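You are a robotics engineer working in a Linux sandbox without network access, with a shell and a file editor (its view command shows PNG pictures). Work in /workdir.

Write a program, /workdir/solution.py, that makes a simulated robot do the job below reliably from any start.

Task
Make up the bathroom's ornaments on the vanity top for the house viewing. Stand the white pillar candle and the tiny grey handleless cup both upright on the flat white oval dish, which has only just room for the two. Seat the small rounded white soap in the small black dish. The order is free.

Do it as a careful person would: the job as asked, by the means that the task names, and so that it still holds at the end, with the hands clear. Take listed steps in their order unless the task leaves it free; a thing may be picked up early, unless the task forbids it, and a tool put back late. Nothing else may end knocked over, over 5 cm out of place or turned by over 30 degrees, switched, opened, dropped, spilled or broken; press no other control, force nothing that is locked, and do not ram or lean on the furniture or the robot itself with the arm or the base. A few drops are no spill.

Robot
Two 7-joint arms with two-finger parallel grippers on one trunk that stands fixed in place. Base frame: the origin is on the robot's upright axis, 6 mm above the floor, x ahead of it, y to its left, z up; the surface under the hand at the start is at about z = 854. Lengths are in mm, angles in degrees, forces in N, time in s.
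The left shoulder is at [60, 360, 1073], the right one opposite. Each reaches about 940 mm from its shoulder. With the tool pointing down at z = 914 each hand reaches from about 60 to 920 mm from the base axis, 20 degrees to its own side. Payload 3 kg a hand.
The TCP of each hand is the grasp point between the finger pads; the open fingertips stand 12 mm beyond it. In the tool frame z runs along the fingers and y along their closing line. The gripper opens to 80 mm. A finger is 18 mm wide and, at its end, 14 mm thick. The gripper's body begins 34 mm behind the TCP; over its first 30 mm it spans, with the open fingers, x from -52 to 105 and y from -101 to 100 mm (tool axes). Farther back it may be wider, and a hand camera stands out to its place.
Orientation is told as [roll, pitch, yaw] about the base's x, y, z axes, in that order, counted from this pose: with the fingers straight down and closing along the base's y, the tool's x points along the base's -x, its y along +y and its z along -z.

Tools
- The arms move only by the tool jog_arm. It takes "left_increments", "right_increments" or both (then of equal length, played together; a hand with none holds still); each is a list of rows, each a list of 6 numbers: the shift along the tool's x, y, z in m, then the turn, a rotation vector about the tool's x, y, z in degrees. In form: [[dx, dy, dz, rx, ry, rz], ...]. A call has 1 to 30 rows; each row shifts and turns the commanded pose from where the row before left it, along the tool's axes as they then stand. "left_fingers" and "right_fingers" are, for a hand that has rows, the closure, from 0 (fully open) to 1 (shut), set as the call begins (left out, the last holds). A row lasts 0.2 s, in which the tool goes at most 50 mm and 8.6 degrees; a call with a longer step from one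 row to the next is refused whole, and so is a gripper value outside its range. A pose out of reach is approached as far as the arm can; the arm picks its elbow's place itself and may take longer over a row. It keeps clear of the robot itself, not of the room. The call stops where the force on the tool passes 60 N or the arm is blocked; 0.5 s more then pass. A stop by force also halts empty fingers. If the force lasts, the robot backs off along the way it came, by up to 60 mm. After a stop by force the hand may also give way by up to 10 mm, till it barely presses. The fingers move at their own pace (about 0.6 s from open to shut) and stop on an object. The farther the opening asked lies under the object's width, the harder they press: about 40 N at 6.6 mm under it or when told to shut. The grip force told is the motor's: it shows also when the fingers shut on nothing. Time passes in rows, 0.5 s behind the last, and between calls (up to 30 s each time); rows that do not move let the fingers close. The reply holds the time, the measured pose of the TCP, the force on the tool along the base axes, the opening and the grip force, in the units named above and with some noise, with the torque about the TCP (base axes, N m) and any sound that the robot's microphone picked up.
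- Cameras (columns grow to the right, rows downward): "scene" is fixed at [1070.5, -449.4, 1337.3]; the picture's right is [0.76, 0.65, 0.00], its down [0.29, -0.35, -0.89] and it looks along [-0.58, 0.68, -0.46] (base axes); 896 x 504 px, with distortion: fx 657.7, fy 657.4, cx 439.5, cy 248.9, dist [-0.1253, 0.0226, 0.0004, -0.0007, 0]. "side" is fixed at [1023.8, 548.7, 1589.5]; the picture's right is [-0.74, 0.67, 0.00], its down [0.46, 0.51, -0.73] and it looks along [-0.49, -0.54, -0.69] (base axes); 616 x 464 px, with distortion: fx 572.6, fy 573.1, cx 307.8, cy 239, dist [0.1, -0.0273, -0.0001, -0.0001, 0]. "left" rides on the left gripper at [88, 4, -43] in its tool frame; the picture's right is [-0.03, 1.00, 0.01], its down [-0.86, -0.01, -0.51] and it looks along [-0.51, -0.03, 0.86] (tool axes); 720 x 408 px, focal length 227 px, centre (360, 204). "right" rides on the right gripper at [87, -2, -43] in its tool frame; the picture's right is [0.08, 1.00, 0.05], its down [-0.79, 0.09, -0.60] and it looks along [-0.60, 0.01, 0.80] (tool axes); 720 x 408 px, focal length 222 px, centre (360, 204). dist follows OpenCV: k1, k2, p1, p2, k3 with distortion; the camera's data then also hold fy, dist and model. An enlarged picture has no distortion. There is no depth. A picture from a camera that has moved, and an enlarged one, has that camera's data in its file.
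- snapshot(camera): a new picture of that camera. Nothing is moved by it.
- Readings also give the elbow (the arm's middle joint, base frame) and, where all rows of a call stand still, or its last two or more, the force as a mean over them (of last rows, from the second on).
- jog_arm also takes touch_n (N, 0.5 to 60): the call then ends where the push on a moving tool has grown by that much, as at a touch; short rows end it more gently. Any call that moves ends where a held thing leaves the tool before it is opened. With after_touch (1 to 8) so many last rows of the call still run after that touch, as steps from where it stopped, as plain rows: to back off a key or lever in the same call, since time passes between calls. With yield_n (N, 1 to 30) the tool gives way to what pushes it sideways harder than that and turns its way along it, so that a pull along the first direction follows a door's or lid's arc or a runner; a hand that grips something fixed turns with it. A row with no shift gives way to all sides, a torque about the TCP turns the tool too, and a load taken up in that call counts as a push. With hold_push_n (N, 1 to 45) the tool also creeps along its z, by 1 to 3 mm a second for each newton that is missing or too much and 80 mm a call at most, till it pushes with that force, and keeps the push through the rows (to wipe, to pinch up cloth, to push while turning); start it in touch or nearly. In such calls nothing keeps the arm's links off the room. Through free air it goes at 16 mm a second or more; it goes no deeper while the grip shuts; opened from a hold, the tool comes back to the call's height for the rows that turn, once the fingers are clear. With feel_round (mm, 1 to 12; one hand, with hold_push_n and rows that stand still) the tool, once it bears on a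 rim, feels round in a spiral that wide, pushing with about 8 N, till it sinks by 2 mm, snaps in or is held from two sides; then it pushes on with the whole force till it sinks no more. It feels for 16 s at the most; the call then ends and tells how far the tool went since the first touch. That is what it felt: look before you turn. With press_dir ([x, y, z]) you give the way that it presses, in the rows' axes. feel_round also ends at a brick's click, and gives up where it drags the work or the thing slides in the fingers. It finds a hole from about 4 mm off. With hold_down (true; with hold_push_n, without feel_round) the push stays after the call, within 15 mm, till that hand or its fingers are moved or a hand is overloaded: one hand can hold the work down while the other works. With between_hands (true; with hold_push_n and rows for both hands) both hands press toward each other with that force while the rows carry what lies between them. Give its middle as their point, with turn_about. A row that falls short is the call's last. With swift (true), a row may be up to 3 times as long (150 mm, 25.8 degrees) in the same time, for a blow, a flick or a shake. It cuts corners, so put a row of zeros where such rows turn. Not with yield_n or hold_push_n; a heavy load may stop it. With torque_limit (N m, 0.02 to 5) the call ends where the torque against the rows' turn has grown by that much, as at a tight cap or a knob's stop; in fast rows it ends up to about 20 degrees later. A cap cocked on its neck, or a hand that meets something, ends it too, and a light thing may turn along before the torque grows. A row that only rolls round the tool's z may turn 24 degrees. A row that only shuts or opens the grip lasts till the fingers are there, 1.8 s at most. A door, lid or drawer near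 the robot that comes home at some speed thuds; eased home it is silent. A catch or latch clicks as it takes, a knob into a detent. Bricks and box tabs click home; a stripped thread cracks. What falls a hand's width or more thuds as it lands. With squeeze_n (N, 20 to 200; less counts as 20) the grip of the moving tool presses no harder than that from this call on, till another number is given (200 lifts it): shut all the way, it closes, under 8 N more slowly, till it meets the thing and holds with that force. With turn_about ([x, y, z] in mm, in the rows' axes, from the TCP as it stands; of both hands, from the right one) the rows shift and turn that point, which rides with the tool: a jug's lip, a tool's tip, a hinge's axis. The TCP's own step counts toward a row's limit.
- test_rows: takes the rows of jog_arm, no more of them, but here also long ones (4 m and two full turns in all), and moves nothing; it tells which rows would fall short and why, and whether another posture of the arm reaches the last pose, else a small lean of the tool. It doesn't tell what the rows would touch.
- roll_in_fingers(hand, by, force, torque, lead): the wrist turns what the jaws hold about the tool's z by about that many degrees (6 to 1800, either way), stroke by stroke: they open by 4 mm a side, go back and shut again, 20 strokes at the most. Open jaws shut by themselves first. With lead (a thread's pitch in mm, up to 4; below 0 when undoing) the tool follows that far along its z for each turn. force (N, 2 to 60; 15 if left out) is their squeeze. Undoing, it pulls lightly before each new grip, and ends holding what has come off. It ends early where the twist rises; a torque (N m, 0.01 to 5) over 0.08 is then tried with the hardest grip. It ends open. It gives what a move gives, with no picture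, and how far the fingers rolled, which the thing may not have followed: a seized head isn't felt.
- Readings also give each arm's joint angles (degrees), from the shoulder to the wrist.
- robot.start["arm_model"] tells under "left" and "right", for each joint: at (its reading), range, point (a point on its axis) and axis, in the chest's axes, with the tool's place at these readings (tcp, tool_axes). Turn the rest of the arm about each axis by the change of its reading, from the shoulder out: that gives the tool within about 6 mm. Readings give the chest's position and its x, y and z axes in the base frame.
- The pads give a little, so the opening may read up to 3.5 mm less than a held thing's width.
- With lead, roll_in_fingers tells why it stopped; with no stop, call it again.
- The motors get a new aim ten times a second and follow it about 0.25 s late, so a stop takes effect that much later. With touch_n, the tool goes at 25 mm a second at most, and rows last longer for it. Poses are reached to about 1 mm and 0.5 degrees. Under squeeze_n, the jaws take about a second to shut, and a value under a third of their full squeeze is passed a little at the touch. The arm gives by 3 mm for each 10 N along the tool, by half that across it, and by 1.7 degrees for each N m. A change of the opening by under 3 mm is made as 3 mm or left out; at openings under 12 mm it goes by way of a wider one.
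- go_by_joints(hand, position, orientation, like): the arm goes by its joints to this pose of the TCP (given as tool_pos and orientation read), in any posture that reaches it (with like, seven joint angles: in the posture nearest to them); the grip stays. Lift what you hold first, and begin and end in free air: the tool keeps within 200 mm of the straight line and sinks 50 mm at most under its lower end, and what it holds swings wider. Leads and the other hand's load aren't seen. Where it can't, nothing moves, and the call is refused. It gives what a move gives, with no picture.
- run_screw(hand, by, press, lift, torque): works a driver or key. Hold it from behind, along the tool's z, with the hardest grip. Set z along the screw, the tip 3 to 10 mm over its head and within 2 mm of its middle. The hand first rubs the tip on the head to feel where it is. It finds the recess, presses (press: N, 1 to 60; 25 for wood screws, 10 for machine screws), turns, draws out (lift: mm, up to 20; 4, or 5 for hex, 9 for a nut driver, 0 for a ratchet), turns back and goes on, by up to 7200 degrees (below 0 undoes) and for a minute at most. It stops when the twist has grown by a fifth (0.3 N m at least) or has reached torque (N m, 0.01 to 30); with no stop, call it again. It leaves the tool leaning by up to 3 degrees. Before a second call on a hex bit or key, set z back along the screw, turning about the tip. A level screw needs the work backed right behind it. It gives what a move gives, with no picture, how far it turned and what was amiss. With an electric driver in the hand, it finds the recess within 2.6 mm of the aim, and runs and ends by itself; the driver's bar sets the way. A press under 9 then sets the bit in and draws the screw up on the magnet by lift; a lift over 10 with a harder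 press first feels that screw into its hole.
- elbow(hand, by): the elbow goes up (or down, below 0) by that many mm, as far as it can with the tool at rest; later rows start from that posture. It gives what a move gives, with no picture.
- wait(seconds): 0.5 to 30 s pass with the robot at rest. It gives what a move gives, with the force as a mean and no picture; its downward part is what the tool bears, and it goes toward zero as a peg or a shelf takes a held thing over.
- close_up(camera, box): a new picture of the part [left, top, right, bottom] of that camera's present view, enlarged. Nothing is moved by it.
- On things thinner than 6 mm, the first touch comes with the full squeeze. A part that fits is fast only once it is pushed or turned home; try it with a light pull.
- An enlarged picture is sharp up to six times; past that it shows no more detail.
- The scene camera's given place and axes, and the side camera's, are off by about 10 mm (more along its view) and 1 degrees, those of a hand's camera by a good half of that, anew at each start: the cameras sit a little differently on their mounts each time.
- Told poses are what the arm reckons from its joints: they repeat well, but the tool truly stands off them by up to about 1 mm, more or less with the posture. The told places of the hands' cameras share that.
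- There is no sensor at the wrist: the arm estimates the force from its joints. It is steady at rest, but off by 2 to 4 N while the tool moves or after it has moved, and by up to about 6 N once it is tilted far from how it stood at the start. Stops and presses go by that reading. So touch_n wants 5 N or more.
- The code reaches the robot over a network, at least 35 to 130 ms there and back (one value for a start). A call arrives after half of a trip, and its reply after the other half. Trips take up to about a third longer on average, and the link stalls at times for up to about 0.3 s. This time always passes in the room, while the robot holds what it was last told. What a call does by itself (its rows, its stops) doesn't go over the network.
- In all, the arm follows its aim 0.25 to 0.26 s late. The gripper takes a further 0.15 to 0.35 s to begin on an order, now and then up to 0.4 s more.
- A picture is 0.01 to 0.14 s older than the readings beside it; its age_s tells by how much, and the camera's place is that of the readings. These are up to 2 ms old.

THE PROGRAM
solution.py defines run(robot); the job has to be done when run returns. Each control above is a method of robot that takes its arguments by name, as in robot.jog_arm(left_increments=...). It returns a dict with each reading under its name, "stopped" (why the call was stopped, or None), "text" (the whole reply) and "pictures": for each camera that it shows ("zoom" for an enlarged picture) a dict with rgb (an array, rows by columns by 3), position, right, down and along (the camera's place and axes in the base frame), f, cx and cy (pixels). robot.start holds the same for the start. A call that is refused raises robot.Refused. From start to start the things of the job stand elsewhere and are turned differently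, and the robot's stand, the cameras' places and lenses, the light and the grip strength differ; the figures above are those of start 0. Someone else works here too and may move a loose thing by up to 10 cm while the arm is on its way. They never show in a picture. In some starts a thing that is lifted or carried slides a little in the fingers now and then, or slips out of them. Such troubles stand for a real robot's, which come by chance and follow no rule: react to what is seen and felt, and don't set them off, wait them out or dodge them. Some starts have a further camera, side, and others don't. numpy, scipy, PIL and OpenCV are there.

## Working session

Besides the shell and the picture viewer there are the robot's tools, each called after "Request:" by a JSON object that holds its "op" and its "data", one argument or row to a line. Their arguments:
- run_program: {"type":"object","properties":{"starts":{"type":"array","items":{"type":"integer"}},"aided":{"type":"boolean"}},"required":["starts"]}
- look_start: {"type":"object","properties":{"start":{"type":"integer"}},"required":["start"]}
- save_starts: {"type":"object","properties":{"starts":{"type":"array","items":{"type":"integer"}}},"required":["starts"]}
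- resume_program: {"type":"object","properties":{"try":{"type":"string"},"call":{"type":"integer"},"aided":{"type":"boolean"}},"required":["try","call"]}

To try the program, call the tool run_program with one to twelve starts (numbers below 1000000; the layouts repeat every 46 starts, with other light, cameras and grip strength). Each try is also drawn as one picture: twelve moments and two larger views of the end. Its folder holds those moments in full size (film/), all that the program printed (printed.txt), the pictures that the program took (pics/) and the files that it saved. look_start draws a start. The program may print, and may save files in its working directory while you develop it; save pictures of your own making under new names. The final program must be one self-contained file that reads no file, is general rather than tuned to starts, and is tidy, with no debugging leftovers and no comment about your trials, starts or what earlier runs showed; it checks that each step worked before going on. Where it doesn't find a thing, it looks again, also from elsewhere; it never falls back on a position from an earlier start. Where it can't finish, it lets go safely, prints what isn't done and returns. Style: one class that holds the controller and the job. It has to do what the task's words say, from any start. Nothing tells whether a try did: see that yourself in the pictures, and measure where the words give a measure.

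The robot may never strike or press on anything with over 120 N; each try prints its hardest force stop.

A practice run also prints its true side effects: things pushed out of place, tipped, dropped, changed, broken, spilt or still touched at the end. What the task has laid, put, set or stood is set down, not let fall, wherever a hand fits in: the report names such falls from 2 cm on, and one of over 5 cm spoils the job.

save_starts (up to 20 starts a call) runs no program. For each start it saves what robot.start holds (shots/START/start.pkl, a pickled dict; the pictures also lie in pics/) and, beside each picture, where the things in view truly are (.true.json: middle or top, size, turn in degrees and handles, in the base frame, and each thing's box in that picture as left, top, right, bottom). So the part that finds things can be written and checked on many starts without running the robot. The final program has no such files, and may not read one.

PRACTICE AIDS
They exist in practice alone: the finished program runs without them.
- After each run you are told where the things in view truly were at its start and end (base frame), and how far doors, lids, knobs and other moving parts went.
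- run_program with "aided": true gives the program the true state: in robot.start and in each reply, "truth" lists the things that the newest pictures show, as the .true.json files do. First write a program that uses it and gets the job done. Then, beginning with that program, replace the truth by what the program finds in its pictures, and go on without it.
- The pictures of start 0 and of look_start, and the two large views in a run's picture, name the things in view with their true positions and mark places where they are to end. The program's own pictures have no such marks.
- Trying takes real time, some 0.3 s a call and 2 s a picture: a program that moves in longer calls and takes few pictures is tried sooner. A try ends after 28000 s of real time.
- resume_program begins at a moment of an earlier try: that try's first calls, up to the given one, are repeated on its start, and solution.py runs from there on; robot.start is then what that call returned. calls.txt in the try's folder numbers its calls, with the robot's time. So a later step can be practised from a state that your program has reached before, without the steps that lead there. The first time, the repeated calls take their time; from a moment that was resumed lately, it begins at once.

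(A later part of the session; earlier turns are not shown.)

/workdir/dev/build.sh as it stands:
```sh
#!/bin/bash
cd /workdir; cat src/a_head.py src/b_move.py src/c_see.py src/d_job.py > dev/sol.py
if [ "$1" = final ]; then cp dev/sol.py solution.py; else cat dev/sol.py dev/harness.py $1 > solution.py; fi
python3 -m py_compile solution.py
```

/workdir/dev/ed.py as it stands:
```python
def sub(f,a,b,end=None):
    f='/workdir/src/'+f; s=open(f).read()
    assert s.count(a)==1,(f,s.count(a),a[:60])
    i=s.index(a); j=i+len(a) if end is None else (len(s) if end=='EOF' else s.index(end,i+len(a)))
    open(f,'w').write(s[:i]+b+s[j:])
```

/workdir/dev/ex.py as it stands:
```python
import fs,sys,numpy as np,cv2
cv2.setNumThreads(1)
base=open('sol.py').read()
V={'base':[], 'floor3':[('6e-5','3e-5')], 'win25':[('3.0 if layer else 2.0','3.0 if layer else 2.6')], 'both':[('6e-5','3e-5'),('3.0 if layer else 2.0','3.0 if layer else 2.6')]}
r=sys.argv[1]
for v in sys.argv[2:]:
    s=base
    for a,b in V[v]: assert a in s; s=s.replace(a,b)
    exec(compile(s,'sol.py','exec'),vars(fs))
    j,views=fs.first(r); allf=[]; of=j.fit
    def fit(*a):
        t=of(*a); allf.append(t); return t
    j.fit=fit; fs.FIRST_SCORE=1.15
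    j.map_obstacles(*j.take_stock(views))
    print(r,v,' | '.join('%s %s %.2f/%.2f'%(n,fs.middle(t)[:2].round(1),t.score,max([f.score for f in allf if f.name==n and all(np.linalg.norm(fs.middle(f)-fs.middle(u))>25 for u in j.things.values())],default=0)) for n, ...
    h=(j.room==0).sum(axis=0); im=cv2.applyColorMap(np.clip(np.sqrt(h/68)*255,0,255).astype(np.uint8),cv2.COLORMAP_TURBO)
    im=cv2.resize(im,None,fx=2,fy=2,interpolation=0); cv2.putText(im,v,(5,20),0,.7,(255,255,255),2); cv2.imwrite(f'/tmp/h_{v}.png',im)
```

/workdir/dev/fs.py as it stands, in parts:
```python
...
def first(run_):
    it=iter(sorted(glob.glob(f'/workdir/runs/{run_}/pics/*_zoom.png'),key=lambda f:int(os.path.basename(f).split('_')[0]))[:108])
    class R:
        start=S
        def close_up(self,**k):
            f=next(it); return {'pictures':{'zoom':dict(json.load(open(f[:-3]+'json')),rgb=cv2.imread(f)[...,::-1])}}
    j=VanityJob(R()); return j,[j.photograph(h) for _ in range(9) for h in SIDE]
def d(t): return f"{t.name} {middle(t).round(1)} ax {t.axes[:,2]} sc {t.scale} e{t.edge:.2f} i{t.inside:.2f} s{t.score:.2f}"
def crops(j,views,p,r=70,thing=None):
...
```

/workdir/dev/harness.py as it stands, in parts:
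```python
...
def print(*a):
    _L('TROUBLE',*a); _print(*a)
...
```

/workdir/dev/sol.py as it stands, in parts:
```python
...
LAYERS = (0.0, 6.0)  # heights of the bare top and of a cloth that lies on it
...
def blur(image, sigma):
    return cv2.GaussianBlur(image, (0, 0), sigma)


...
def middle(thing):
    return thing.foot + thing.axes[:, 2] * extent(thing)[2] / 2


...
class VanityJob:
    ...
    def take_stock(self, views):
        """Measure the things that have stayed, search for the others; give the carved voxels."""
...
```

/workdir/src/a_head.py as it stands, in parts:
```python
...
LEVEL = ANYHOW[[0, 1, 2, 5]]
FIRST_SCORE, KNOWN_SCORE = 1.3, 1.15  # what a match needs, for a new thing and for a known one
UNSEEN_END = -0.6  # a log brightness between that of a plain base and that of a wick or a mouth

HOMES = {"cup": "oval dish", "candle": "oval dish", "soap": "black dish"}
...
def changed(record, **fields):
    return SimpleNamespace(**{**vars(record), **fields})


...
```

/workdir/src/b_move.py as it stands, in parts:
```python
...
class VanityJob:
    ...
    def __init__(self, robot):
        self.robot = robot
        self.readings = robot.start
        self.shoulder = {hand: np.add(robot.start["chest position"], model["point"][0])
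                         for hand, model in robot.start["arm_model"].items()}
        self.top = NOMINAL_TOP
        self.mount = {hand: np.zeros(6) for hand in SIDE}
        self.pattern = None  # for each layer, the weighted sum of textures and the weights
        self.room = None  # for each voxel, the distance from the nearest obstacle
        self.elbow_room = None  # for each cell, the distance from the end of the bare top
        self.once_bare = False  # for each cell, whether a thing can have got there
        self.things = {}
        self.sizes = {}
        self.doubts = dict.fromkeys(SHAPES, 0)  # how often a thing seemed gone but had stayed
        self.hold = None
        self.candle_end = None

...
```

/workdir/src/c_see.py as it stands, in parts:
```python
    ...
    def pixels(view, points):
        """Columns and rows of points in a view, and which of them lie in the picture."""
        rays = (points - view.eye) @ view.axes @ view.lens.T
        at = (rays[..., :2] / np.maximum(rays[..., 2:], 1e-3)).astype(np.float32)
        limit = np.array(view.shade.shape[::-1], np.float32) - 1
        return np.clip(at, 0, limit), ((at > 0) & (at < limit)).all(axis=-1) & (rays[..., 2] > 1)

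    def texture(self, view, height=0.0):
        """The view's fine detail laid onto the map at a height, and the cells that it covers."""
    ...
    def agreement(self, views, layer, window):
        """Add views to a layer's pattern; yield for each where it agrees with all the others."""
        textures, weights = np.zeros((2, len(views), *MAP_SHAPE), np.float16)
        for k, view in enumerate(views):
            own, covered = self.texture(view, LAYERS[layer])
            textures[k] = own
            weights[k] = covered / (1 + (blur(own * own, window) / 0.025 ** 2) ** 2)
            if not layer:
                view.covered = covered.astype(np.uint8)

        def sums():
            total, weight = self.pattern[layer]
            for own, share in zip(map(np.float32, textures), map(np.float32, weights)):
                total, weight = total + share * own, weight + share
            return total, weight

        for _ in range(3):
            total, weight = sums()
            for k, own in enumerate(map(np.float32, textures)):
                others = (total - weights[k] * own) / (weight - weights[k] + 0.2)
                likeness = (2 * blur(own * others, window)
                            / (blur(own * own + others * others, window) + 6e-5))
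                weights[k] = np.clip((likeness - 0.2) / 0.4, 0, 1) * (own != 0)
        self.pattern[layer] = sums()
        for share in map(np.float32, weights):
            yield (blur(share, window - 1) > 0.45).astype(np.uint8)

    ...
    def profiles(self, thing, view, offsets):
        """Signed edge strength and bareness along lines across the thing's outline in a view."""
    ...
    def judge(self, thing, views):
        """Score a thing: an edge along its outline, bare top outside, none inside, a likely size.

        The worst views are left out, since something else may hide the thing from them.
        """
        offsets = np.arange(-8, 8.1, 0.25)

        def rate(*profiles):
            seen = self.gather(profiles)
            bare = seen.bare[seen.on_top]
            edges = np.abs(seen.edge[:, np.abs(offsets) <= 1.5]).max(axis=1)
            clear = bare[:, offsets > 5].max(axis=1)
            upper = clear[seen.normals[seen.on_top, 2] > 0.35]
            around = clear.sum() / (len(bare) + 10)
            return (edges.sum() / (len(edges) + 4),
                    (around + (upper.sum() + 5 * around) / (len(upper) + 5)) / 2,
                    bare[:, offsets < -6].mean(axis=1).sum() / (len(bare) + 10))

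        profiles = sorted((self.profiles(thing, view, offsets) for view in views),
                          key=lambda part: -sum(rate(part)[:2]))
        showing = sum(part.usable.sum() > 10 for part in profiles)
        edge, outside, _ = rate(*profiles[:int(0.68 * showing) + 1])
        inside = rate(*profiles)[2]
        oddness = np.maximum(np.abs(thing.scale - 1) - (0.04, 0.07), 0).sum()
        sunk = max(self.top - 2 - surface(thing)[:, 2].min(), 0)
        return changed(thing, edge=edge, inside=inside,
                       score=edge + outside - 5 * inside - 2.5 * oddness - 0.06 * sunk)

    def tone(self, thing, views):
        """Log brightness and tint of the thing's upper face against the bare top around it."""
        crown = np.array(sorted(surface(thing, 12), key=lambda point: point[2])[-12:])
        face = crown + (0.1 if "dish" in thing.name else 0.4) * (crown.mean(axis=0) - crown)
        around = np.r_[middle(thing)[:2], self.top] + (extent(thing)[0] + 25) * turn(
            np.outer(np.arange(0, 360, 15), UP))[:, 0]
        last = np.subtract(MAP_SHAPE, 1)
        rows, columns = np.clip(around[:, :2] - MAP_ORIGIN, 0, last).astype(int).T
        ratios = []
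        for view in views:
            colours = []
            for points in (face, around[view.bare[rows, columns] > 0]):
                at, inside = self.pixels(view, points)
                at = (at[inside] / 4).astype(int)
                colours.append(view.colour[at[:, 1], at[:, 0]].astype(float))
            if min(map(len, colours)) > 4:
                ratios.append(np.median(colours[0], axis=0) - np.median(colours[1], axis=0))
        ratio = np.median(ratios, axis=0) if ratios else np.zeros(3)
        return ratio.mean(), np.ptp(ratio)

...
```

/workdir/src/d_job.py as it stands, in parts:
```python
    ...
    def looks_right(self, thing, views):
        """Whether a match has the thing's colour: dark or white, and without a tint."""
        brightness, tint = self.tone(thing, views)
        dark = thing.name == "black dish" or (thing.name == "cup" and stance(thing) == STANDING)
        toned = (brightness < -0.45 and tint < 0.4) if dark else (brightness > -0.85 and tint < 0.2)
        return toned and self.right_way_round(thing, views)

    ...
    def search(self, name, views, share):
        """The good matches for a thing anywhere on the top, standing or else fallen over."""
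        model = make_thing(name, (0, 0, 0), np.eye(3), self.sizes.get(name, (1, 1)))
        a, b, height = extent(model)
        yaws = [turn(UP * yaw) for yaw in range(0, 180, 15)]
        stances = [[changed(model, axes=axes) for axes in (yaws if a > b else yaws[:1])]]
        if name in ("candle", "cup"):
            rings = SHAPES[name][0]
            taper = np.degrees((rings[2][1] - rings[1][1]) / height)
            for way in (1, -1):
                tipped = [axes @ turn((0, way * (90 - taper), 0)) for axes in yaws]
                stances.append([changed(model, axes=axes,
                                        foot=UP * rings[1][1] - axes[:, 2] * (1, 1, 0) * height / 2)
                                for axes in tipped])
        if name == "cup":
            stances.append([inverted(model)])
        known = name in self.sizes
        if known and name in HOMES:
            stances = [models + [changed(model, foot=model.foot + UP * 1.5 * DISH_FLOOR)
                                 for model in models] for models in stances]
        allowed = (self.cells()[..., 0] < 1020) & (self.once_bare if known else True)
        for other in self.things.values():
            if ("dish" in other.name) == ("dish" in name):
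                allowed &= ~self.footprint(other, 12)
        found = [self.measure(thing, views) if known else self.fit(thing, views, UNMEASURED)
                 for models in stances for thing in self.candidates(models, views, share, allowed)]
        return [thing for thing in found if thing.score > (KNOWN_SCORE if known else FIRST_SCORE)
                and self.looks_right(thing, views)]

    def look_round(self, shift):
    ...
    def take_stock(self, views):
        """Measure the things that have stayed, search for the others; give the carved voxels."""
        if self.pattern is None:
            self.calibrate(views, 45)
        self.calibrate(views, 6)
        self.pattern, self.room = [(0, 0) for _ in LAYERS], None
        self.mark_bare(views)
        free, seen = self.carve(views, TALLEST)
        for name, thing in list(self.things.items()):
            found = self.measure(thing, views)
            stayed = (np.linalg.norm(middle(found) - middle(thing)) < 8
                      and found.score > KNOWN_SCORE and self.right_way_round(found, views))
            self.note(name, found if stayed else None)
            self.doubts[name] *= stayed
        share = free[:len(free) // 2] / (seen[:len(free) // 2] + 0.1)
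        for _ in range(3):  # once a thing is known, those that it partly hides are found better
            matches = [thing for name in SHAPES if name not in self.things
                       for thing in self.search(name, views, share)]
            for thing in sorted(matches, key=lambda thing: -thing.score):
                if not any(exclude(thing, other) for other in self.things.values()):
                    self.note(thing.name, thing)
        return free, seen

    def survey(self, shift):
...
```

View /tmp/s36.png

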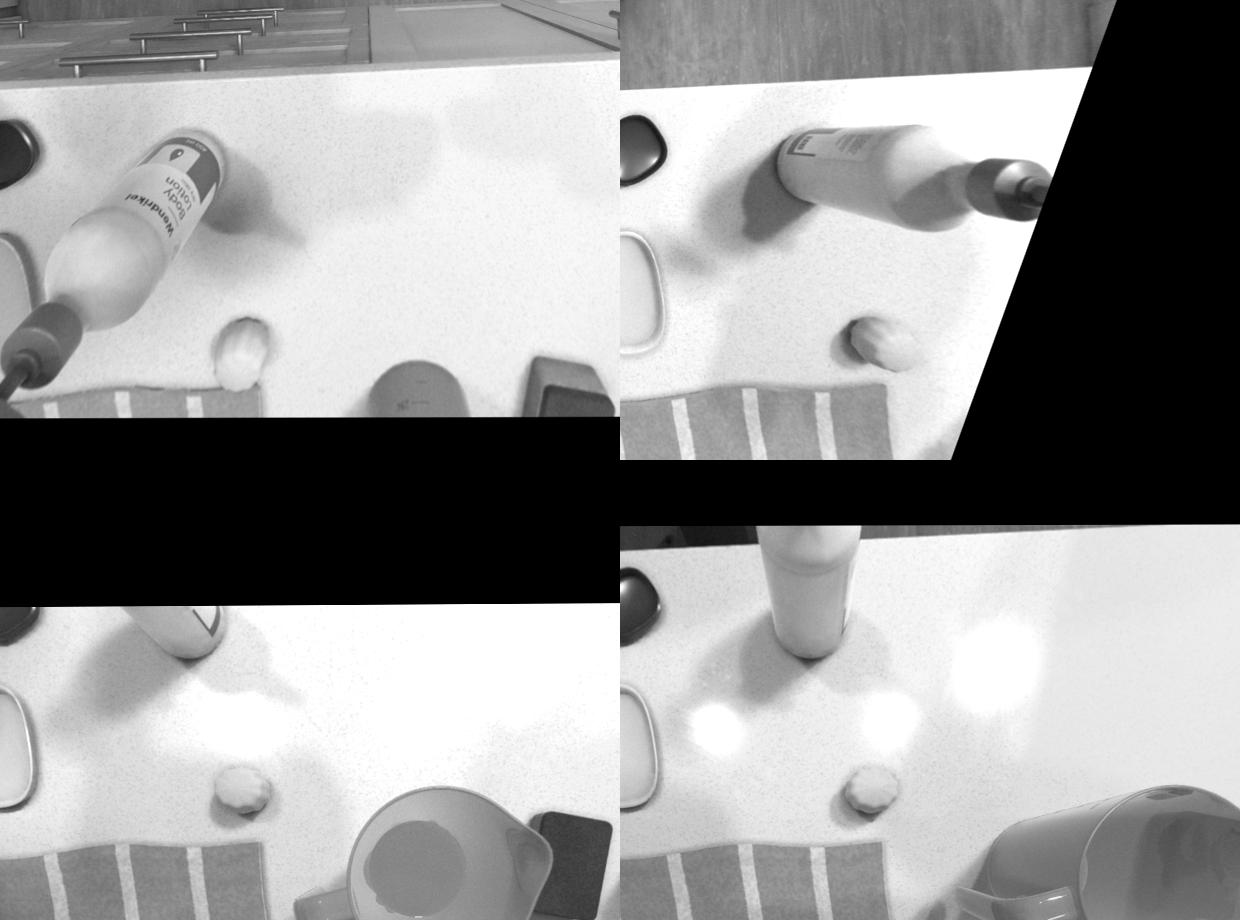

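```bash
cd /workdir && cat > dev/e_.py <<'EOF'
from ed import sub
sub('c_see.py','''        for k, view in enumerate(views):
            own, covered = self.texture(view, LAYERS[layer])
''','''        faint = []  # for each view, the strength of detail under which a likeness counts little
        for k, view in enumerate(views):
            own, covered = self.texture(view, LAYERS[layer])
            strength = blur(own * own, window)
            textures[k], weights[k] = own, covered / (1 + (strength / 0.025 ** 2) ** 2)
            faint.append(np.clip(0.35 * np.median(strength[covered]), 2.5e-5, 6e-5))
''',end='            if not layer:')
sub('c_see.py','''window) + 6e-5))''','''window) + faint[k]))''')
EOF
(cd dev && python3 e_.py) && dev/build.sh final && cd dev && python3 - <<'EOF'
s=open('ex.py').read()
s=s.replace("V={'base':[],","V={'new':[],'old':[('2.5e-5, 6e-5','6e-5, 6e-5')],").replace("'%s %s %.2f/%.2f'%(n,fs.middle(t)[:2].round(1),t.score,","'%s %.2f i%.2f/%.2f'%(n[:3],t.score,t.inside,").replace("f'/tmp/h_{v}.png'","f'/tmp/h_{r}_{v}.png'").replace("cv2.putText(im,v,","cv2.putText(im,r+' '+v,")
open('ex.py','w').write(s)
EOF
export OPENBLAS_NUM_THREADS=1; ls ../runs | grep -E "^0(15|16|19|20)" | grep -v 016_start24 | xargs -P 2 -I{} python3 ex.py {} new | sort
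```

```text
015_start20 new bla 1.89 i0.00/1.28 | can 1.59 i0.01/1.06 | cup 1.75 i0.00/0.91 | ova 1.71 i0.02/0.67 | soa 1.68 i0.00/0.00
015_start21 new bla 1.87 i0.00/1.24 | can 1.53 i0.02/1.08 | cup 1.64 i0.00/1.48 | ova 1.67 i0.01/0.85 | soa 1.61 i0.00/1.40
015_start22 new bla 1.85 i0.00/1.26 | can 1.47 i0.03/1.10 | cup 1.68 i0.00/0.98 | ova 1.69 i0.00/0.79 | soa 1.46 i0.01/1.27
015_start23 new bla 1.90 i0.00/1.34 | can 1.65 i0.00/1.41 | cup 1.76 i0.00/1.43 | ova 1.81 i0.00/1.07 | soa 1.62 i0.00/1.29
015_start24 new bla 1.90 i0.00/1.41 | can 1.52 i0.03/1.04 | cup 1.74 i0.00/1.16 | ova 1.64 i0.01/0.93 | soa 1.72 i0.00/1.29
015_start25 new bla 1.91 i0.00/1.23 | can 1.58 i0.02/1.29 | cup 1.78 i0.00/1.23 | ova 1.76 i0.00/0.93 | soa 1.62 i0.00/1.25
015_start26 new bla 1.88 i0.00/1.18 | can 1.54 i0.02/1.38 | cup 1.80 i0.00/0.92 | ova 1.62 i0.00/0.65 | soa 1.63 i0.00/0.78
016_start27 new bla 1.88 i0.00/1.40 | can 1.44 i0.04/0.94 | cup 1.71 i0.00/0.99 | ova 1.75 i0.00/1.03 | soa 1.69 i0.00/1.34
016_start28 new bla 1.91 i0.00/1.40 | can 1.62 i0.02/0.93 | cup 1.80 i0.00/1.04 | ova 1.76 i0.00/0.55 | soa 1.68 i0.00/1.36
016_start29 new bla 1.91 i0.00/1.28 | can 1.61 i0.01/0.90 | cup 1.75 i0.01/0.76 | ova 1.71 i0.00/0.70 | soa 1.65 i0.00/0.00
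016_start30 new bla 1.88 i0.00/1.36 | can 1.49 i0.03/0.87 | cup 1.71 i0.00/0.87 | ova 1.72 i0.00/0.76 | soa 1.59 i0.00/1.38
019_start101 new bla 1.81 i0.00/1.19 | can 1.56 i0.00/0.93 | cup 1.61 i0.00/0.94 | ova 1.69 i0.01/0.86 | soa 1.59 i0.00/0.00
019_start110 new bla 1.88 i0.00/1.23 | can 1.58 i0.03/1.11 | cup 1.78 i0.00/1.09 | ova 1.67 i0.01/0.56 | soa 1.60 i0.00/0.00
019_start93 new bla 1.89 i0.00/1.30 | can 1.62 i0.01/0.92 | cup 1.74 i0.00/1.22 | ova 1.77 i0.00/0.96 | soa 1.64 i0.00/1.12
020_start31 new bla 1.91 i0.00/1.35 | can 1.59 i0.00/1.08 | cup 1.72 i0.00/1.45 | ova 1.76 i0.00/0.81 | soa 1.66 i0.00/1.32
020_start32 new bla 1.90 i0.00/1.39 | can 1.43 i0.03/1.29 | cup 1.78 i0.00/1.21 | ova 1.73 i0.00/0.79 | soa 1.58 i0.00/1.34
020_start33 new bla 1.88 i0.00/1.24 | can 1.67 i0.00/1.07 | cup 1.75 i0.00/0.87 | ova 1.75 i0.00/1.13 | soa 1.64 i0.00/0.00
020_start34 new bla 1.91 i0.00/1.31 | can 1.55 i0.02/1.11 | cup 1.75 i0.00/1.37 | ova 1.75 i0.00/0.78 | soa 1.61 i0.00/1.23
020_start35 new bla 1.80 i0.00/1.25 | can 1.58 i0.01/1.29 | cup 1.67 i0.00/1.36 | ova 1.73 i0.00/0.57 | soa 1.60 i0.00/1.27
020_start36 new bla 1.76 i0.00/0.65 | can 1.43 i0.04/0.94 | cup 1.67 i0.01/0.93 | ova 1.59 i0.00/0.60 | soa 1.36 i0.00/-2.12
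020_start37 new bla 1.88 i0.00/0.93 | can 1.51 i0.02/1.18 | cup 1.75 i0.00/1.19 | ova 1.61 i0.00/0.82 | soa 1.37 i0.00/0.00
020_start38 new bla 1.87 i0.00/1.23 | can 1.60 i0.00/1.13 | cup 1.65 i0.00/1.06 | ova 1.72 i0.00/1.04 | soa 1.55 i0.00/1.16
020_start39 new bla 1.81 i0.00/1.28 | can 1.36 i0.04/1.09 | cup 1.60 i0.00/1.06 | ova 1.64 i0.00/0.89 | soa 1.54 i0.00/1.13
020_start40 new bla 1.91 i0.00/1.24 | can 1.55 i0.03/1.23 | cup 1.77 i0.00/0.92 | ova 1.78 i0.00/0.61 | soa 1.63 i0.00/1.41
```

```bash
cd /workdir/dev && python3 - <<'EOF'
from fs import *
j,views=first('020_start39')
free,seen=j.take_stock(views); t=j.things['candle']; print(d(t))
off=np.arange(-8,8.1,.25)
print([round(float(p.bare[p.on_top][:,off<-6].mean()),2) for p in (j.profiles(t,v,off) for v in views if j.pixels(v,middle(t)[None])[1][0]) if p.on_top.any()])
c=crops(j,views,middle(t)); c+=[0*c[0]]*(-len(c)%8)
cv2.imwrite('/tmp/s36.png',np.vstack([np.hstack(c[i:i+8]) for i in range(0,16,8)]))
EOF
```

```text
candle [631.2 -53.1 902.2] ax [0. 0. 1.] sc [1.02 0.96] e0.64 i0.04 s1.36
[0.12, 0.02, 0.04, 0.09, 0.05, 0.09, 0.0, 0.04, 0.0, 0.07, 0.0]
```

View /tmp/s36.png

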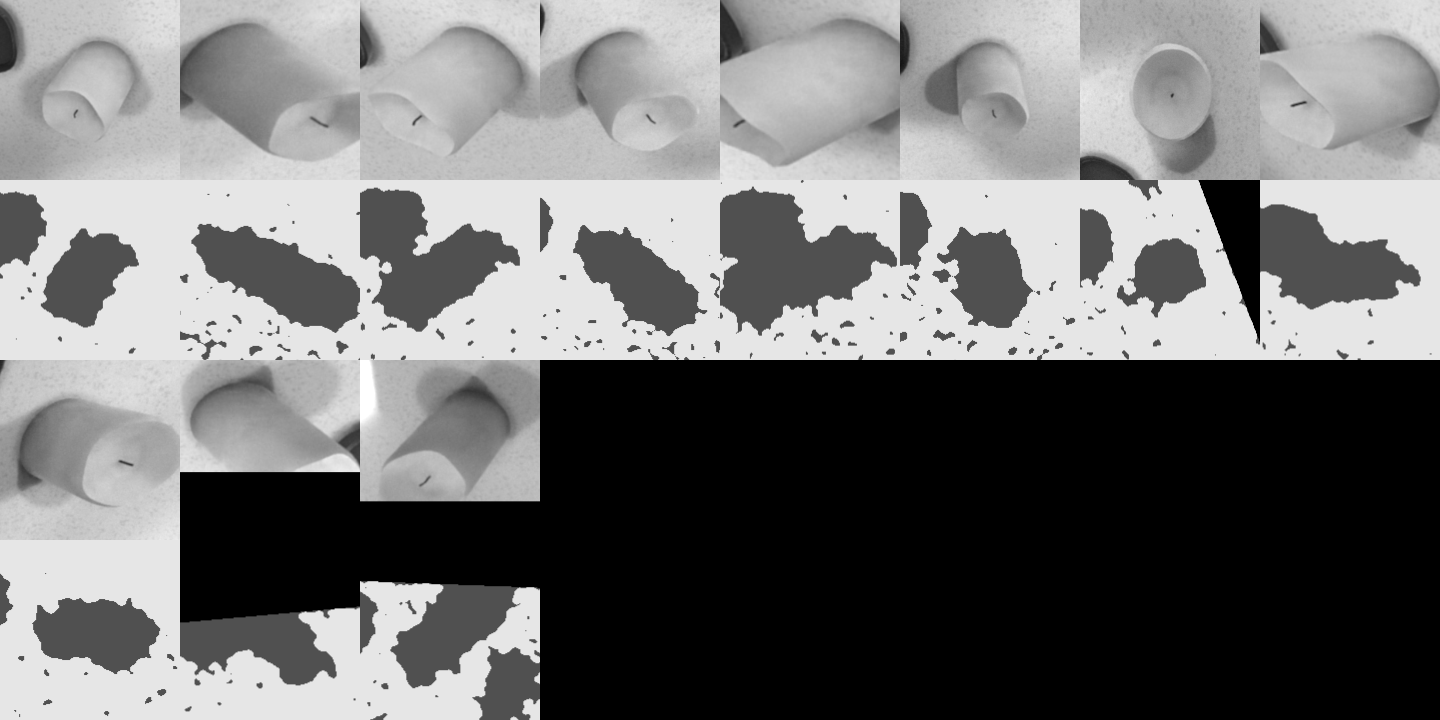

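```bash
cd /workdir && cat > dev/e_.py <<'EOF'
from ed import sub
sub('c_see.py','''        return changed(thing, edge=edge, inside=inside,
''','''        faults = 5 * max(inside - 0.02, 0) + 2.5 * oddness + 0.06 * sunk
        return changed(thing, edge=edge, inside=inside, score=edge + outside - faults)

''',end='    def tone(')
sub('a_head.py','''FIRST_SCORE, KNOWN_SCORE = 1.3, 1.15  # what a match needs, for a new thing and for a known one
''','''FIRST_SCORE, KNOWN_SCORE = 1.3, 1.15  # what a match needs, for a new thing and for a known one
LENIENCE = 0.075  # how much less a new thing needs after each survey that shows no better match
''')
sub('b_move.py','''        self.sizes = {}
''','''        self.sizes = {}
        self.new_score = FIRST_SCORE
''')
sub('d_job.py','''        return [thing for thing in found if thing.score > (KNOWN_SCORE if known else FIRST_SCORE)
                and self.looks_right(thing, views)]
''','''        needed = KNOWN_SCORE if known else self.new_score
        return [thing for thing in found if thing.score > needed and self.looks_right(thing, views)]
''')
sub('d_job.py','''        return free, seen
''','''        self.new_score = max(self.new_score - LENIENCE, KNOWN_SCORE)
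        return free, seen
''')
EOF
(cd dev && python3 e_.py) && dev/build.sh final && awk 'length>100 {print FILENAME": "FNR": "$0}' solution.py; cd dev && sed -i 's/if f.name==n and all/if f.name==n and f.score>0.8 and j.looks_right(f,views) and all/' ex.py
export OPENBLAS_NUM_THREADS=1; ls ../runs | grep -E "^0(15|16|19|20)" | grep -v 016_start24 | timeout 570 xargs -P 2 -I{} python3 ex.py {} new | sort
```

```text
015_start20 new bla 1.89 i0.00/0.00 | can 1.66 i0.01/1.06 | cup 1.75 i0.00/0.83 | ova 1.79 i0.02/0.00 | soa 1.68 i0.00/0.00
015_start21 new bla 1.87 i0.00/0.00 | can 1.62 i0.02/0.00 | cup 1.64 i0.00/0.87 | ova 1.73 i0.01/0.00 | soa 1.61 i0.00/0.00
015_start22 new bla 1.85 i0.00/0.00 | can 1.57 i0.03/0.85 | cup 1.68 i0.00/1.06 | ova 1.69 i0.00/0.00 | soa 1.50 i0.01/0.96
015_start23 new bla 1.90 i0.00/0.00 | can 1.67 i0.00/1.11 | cup 1.76 i0.00/0.93 | ova 1.81 i0.00/0.00 | soa 1.62 i0.00/0.00
015_start24 new bla 1.90 i0.00/0.00 | can 1.62 i0.03/0.81 | cup 1.74 i0.00/0.96 | ova 1.67 i0.01/0.00 | soa 1.72 i0.00/0.00
015_start25 new bla 1.91 i0.00/0.00 | can 1.68 i0.02/0.85 | cup 1.78 i0.00/0.88 | ova 1.76 i0.00/0.00 | soa 1.62 i0.00/0.00
015_start26 new bla 1.88 i0.00/0.00 | can 1.61 i0.02/1.38 | cup 1.80 i0.00/0.93 | ova 1.64 i0.00/0.00 | soa 1.63 i0.00/0.00
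016_start27 new bla 1.89 i0.00/0.00 | can 1.54 i0.04/0.00 | cup 1.71 i0.00/0.99 | ova 1.75 i0.00/0.00 | soa 1.69 i0.00/0.00
016_start28 new bla 1.91 i0.00/0.00 | can 1.71 i0.02/0.92 | cup 1.80 i0.00/1.12 | ova 1.76 i0.00/0.00 | soa 1.68 i0.00/0.00
016_start29 new bla 1.91 i0.00/0.00 | can 1.64 i0.01/0.91 | cup 1.78 i0.01/0.00 | ova 1.71 i0.00/0.00 | soa 1.65 i0.00/0.00
016_start30 new bla 1.88 i0.00/0.00 | can 1.59 i0.03/0.97 | cup 1.72 i0.00/0.00 | ova 1.72 i0.00/0.00 | soa 1.59 i0.00/0.00
019_start101 new bla 1.81 i0.00/0.00 | can 1.59 i0.00/0.00 | cup 1.61 i0.00/0.00 | ova 1.74 i0.01/0.00 | soa 1.59 i0.00/0.00
019_start110 new bla 1.88 i0.00/0.00 | can 1.68 i0.03/0.95 | cup 1.78 i0.00/0.00 | ova 1.70 i0.01/0.00 | soa 1.60 i0.00/0.00
019_start93 new bla 1.89 i0.00/1.00 | can 1.65 i0.01/0.80 | cup 1.74 i0.00/0.96 | ova 1.77 i0.00/0.98 | soa 1.64 i0.00/0.00
020_start31 new bla 1.91 i0.00/0.00 | can 1.61 i0.00/0.87 | cup 1.72 i0.00/1.07 | ova 1.76 i0.00/0.00 | soa 1.66 i0.00/0.00
020_start32 new bla 1.90 i0.00/0.00 | can 1.53 i0.03/0.82 | cup 1.78 i0.00/0.94 | ova 1.73 i0.00/0.00 | soa 1.58 i0.00/0.00
020_start33 new bla 1.88 i0.00/0.00 | can 1.69 i0.00/1.03 | cup 1.75 i0.00/0.00 | ova 1.77 i0.00/1.16 | soa 1.64 i0.00/0.00
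020_start34 new bla 1.91 i0.00/1.02 | can 1.65 i0.02/0.83 | cup 1.75 i0.00/0.95 | ova 1.75 i0.00/0.00 | soa 1.61 i0.00/0.00
020_start35 new bla 1.80 i0.00/0.00 | can 1.63 i0.01/0.84 | cup 1.67 i0.00/0.96 | ova 1.73 i0.00/0.00 | soa 1.60 i0.00/0.00
020_start36 new bla 1.76 i0.00/0.00 | can 1.53 i0.04/0.00 | cup 1.71 i0.01/0.87 | ova 1.59 i0.00/0.00 | soa 1.36 i0.00/0.00
020_start37 new bla 1.88 i0.00/0.00 | can 1.61 i0.02/1.18 | cup 1.75 i0.00/0.98 | ova 1.61 i0.00/0.00 | soa 1.38 i0.00/0.00
020_start38 new bla 1.87 i0.00/0.94 | can 1.62 i0.00/0.94 | cup 1.65 i0.00/0.00 | ova 1.72 i0.00/0.00 | soa 1.55 i0.00/0.00
020_start39 new bla 1.81 i0.00/0.00 | can 1.46 i0.04/0.00 | cup 1.61 i0.00/0.82 | ova 1.64 i0.00/0.00 | soa 1.57 i0.00/0.00
020_start40 new bla 1.91 i0.00/0.00 | can 1.65 i0.03/0.89 | cup 1.77 i0.00/0.87 | ova 1.78 i0.00/0.00 | soa 1.63 i0.00/1.26
```

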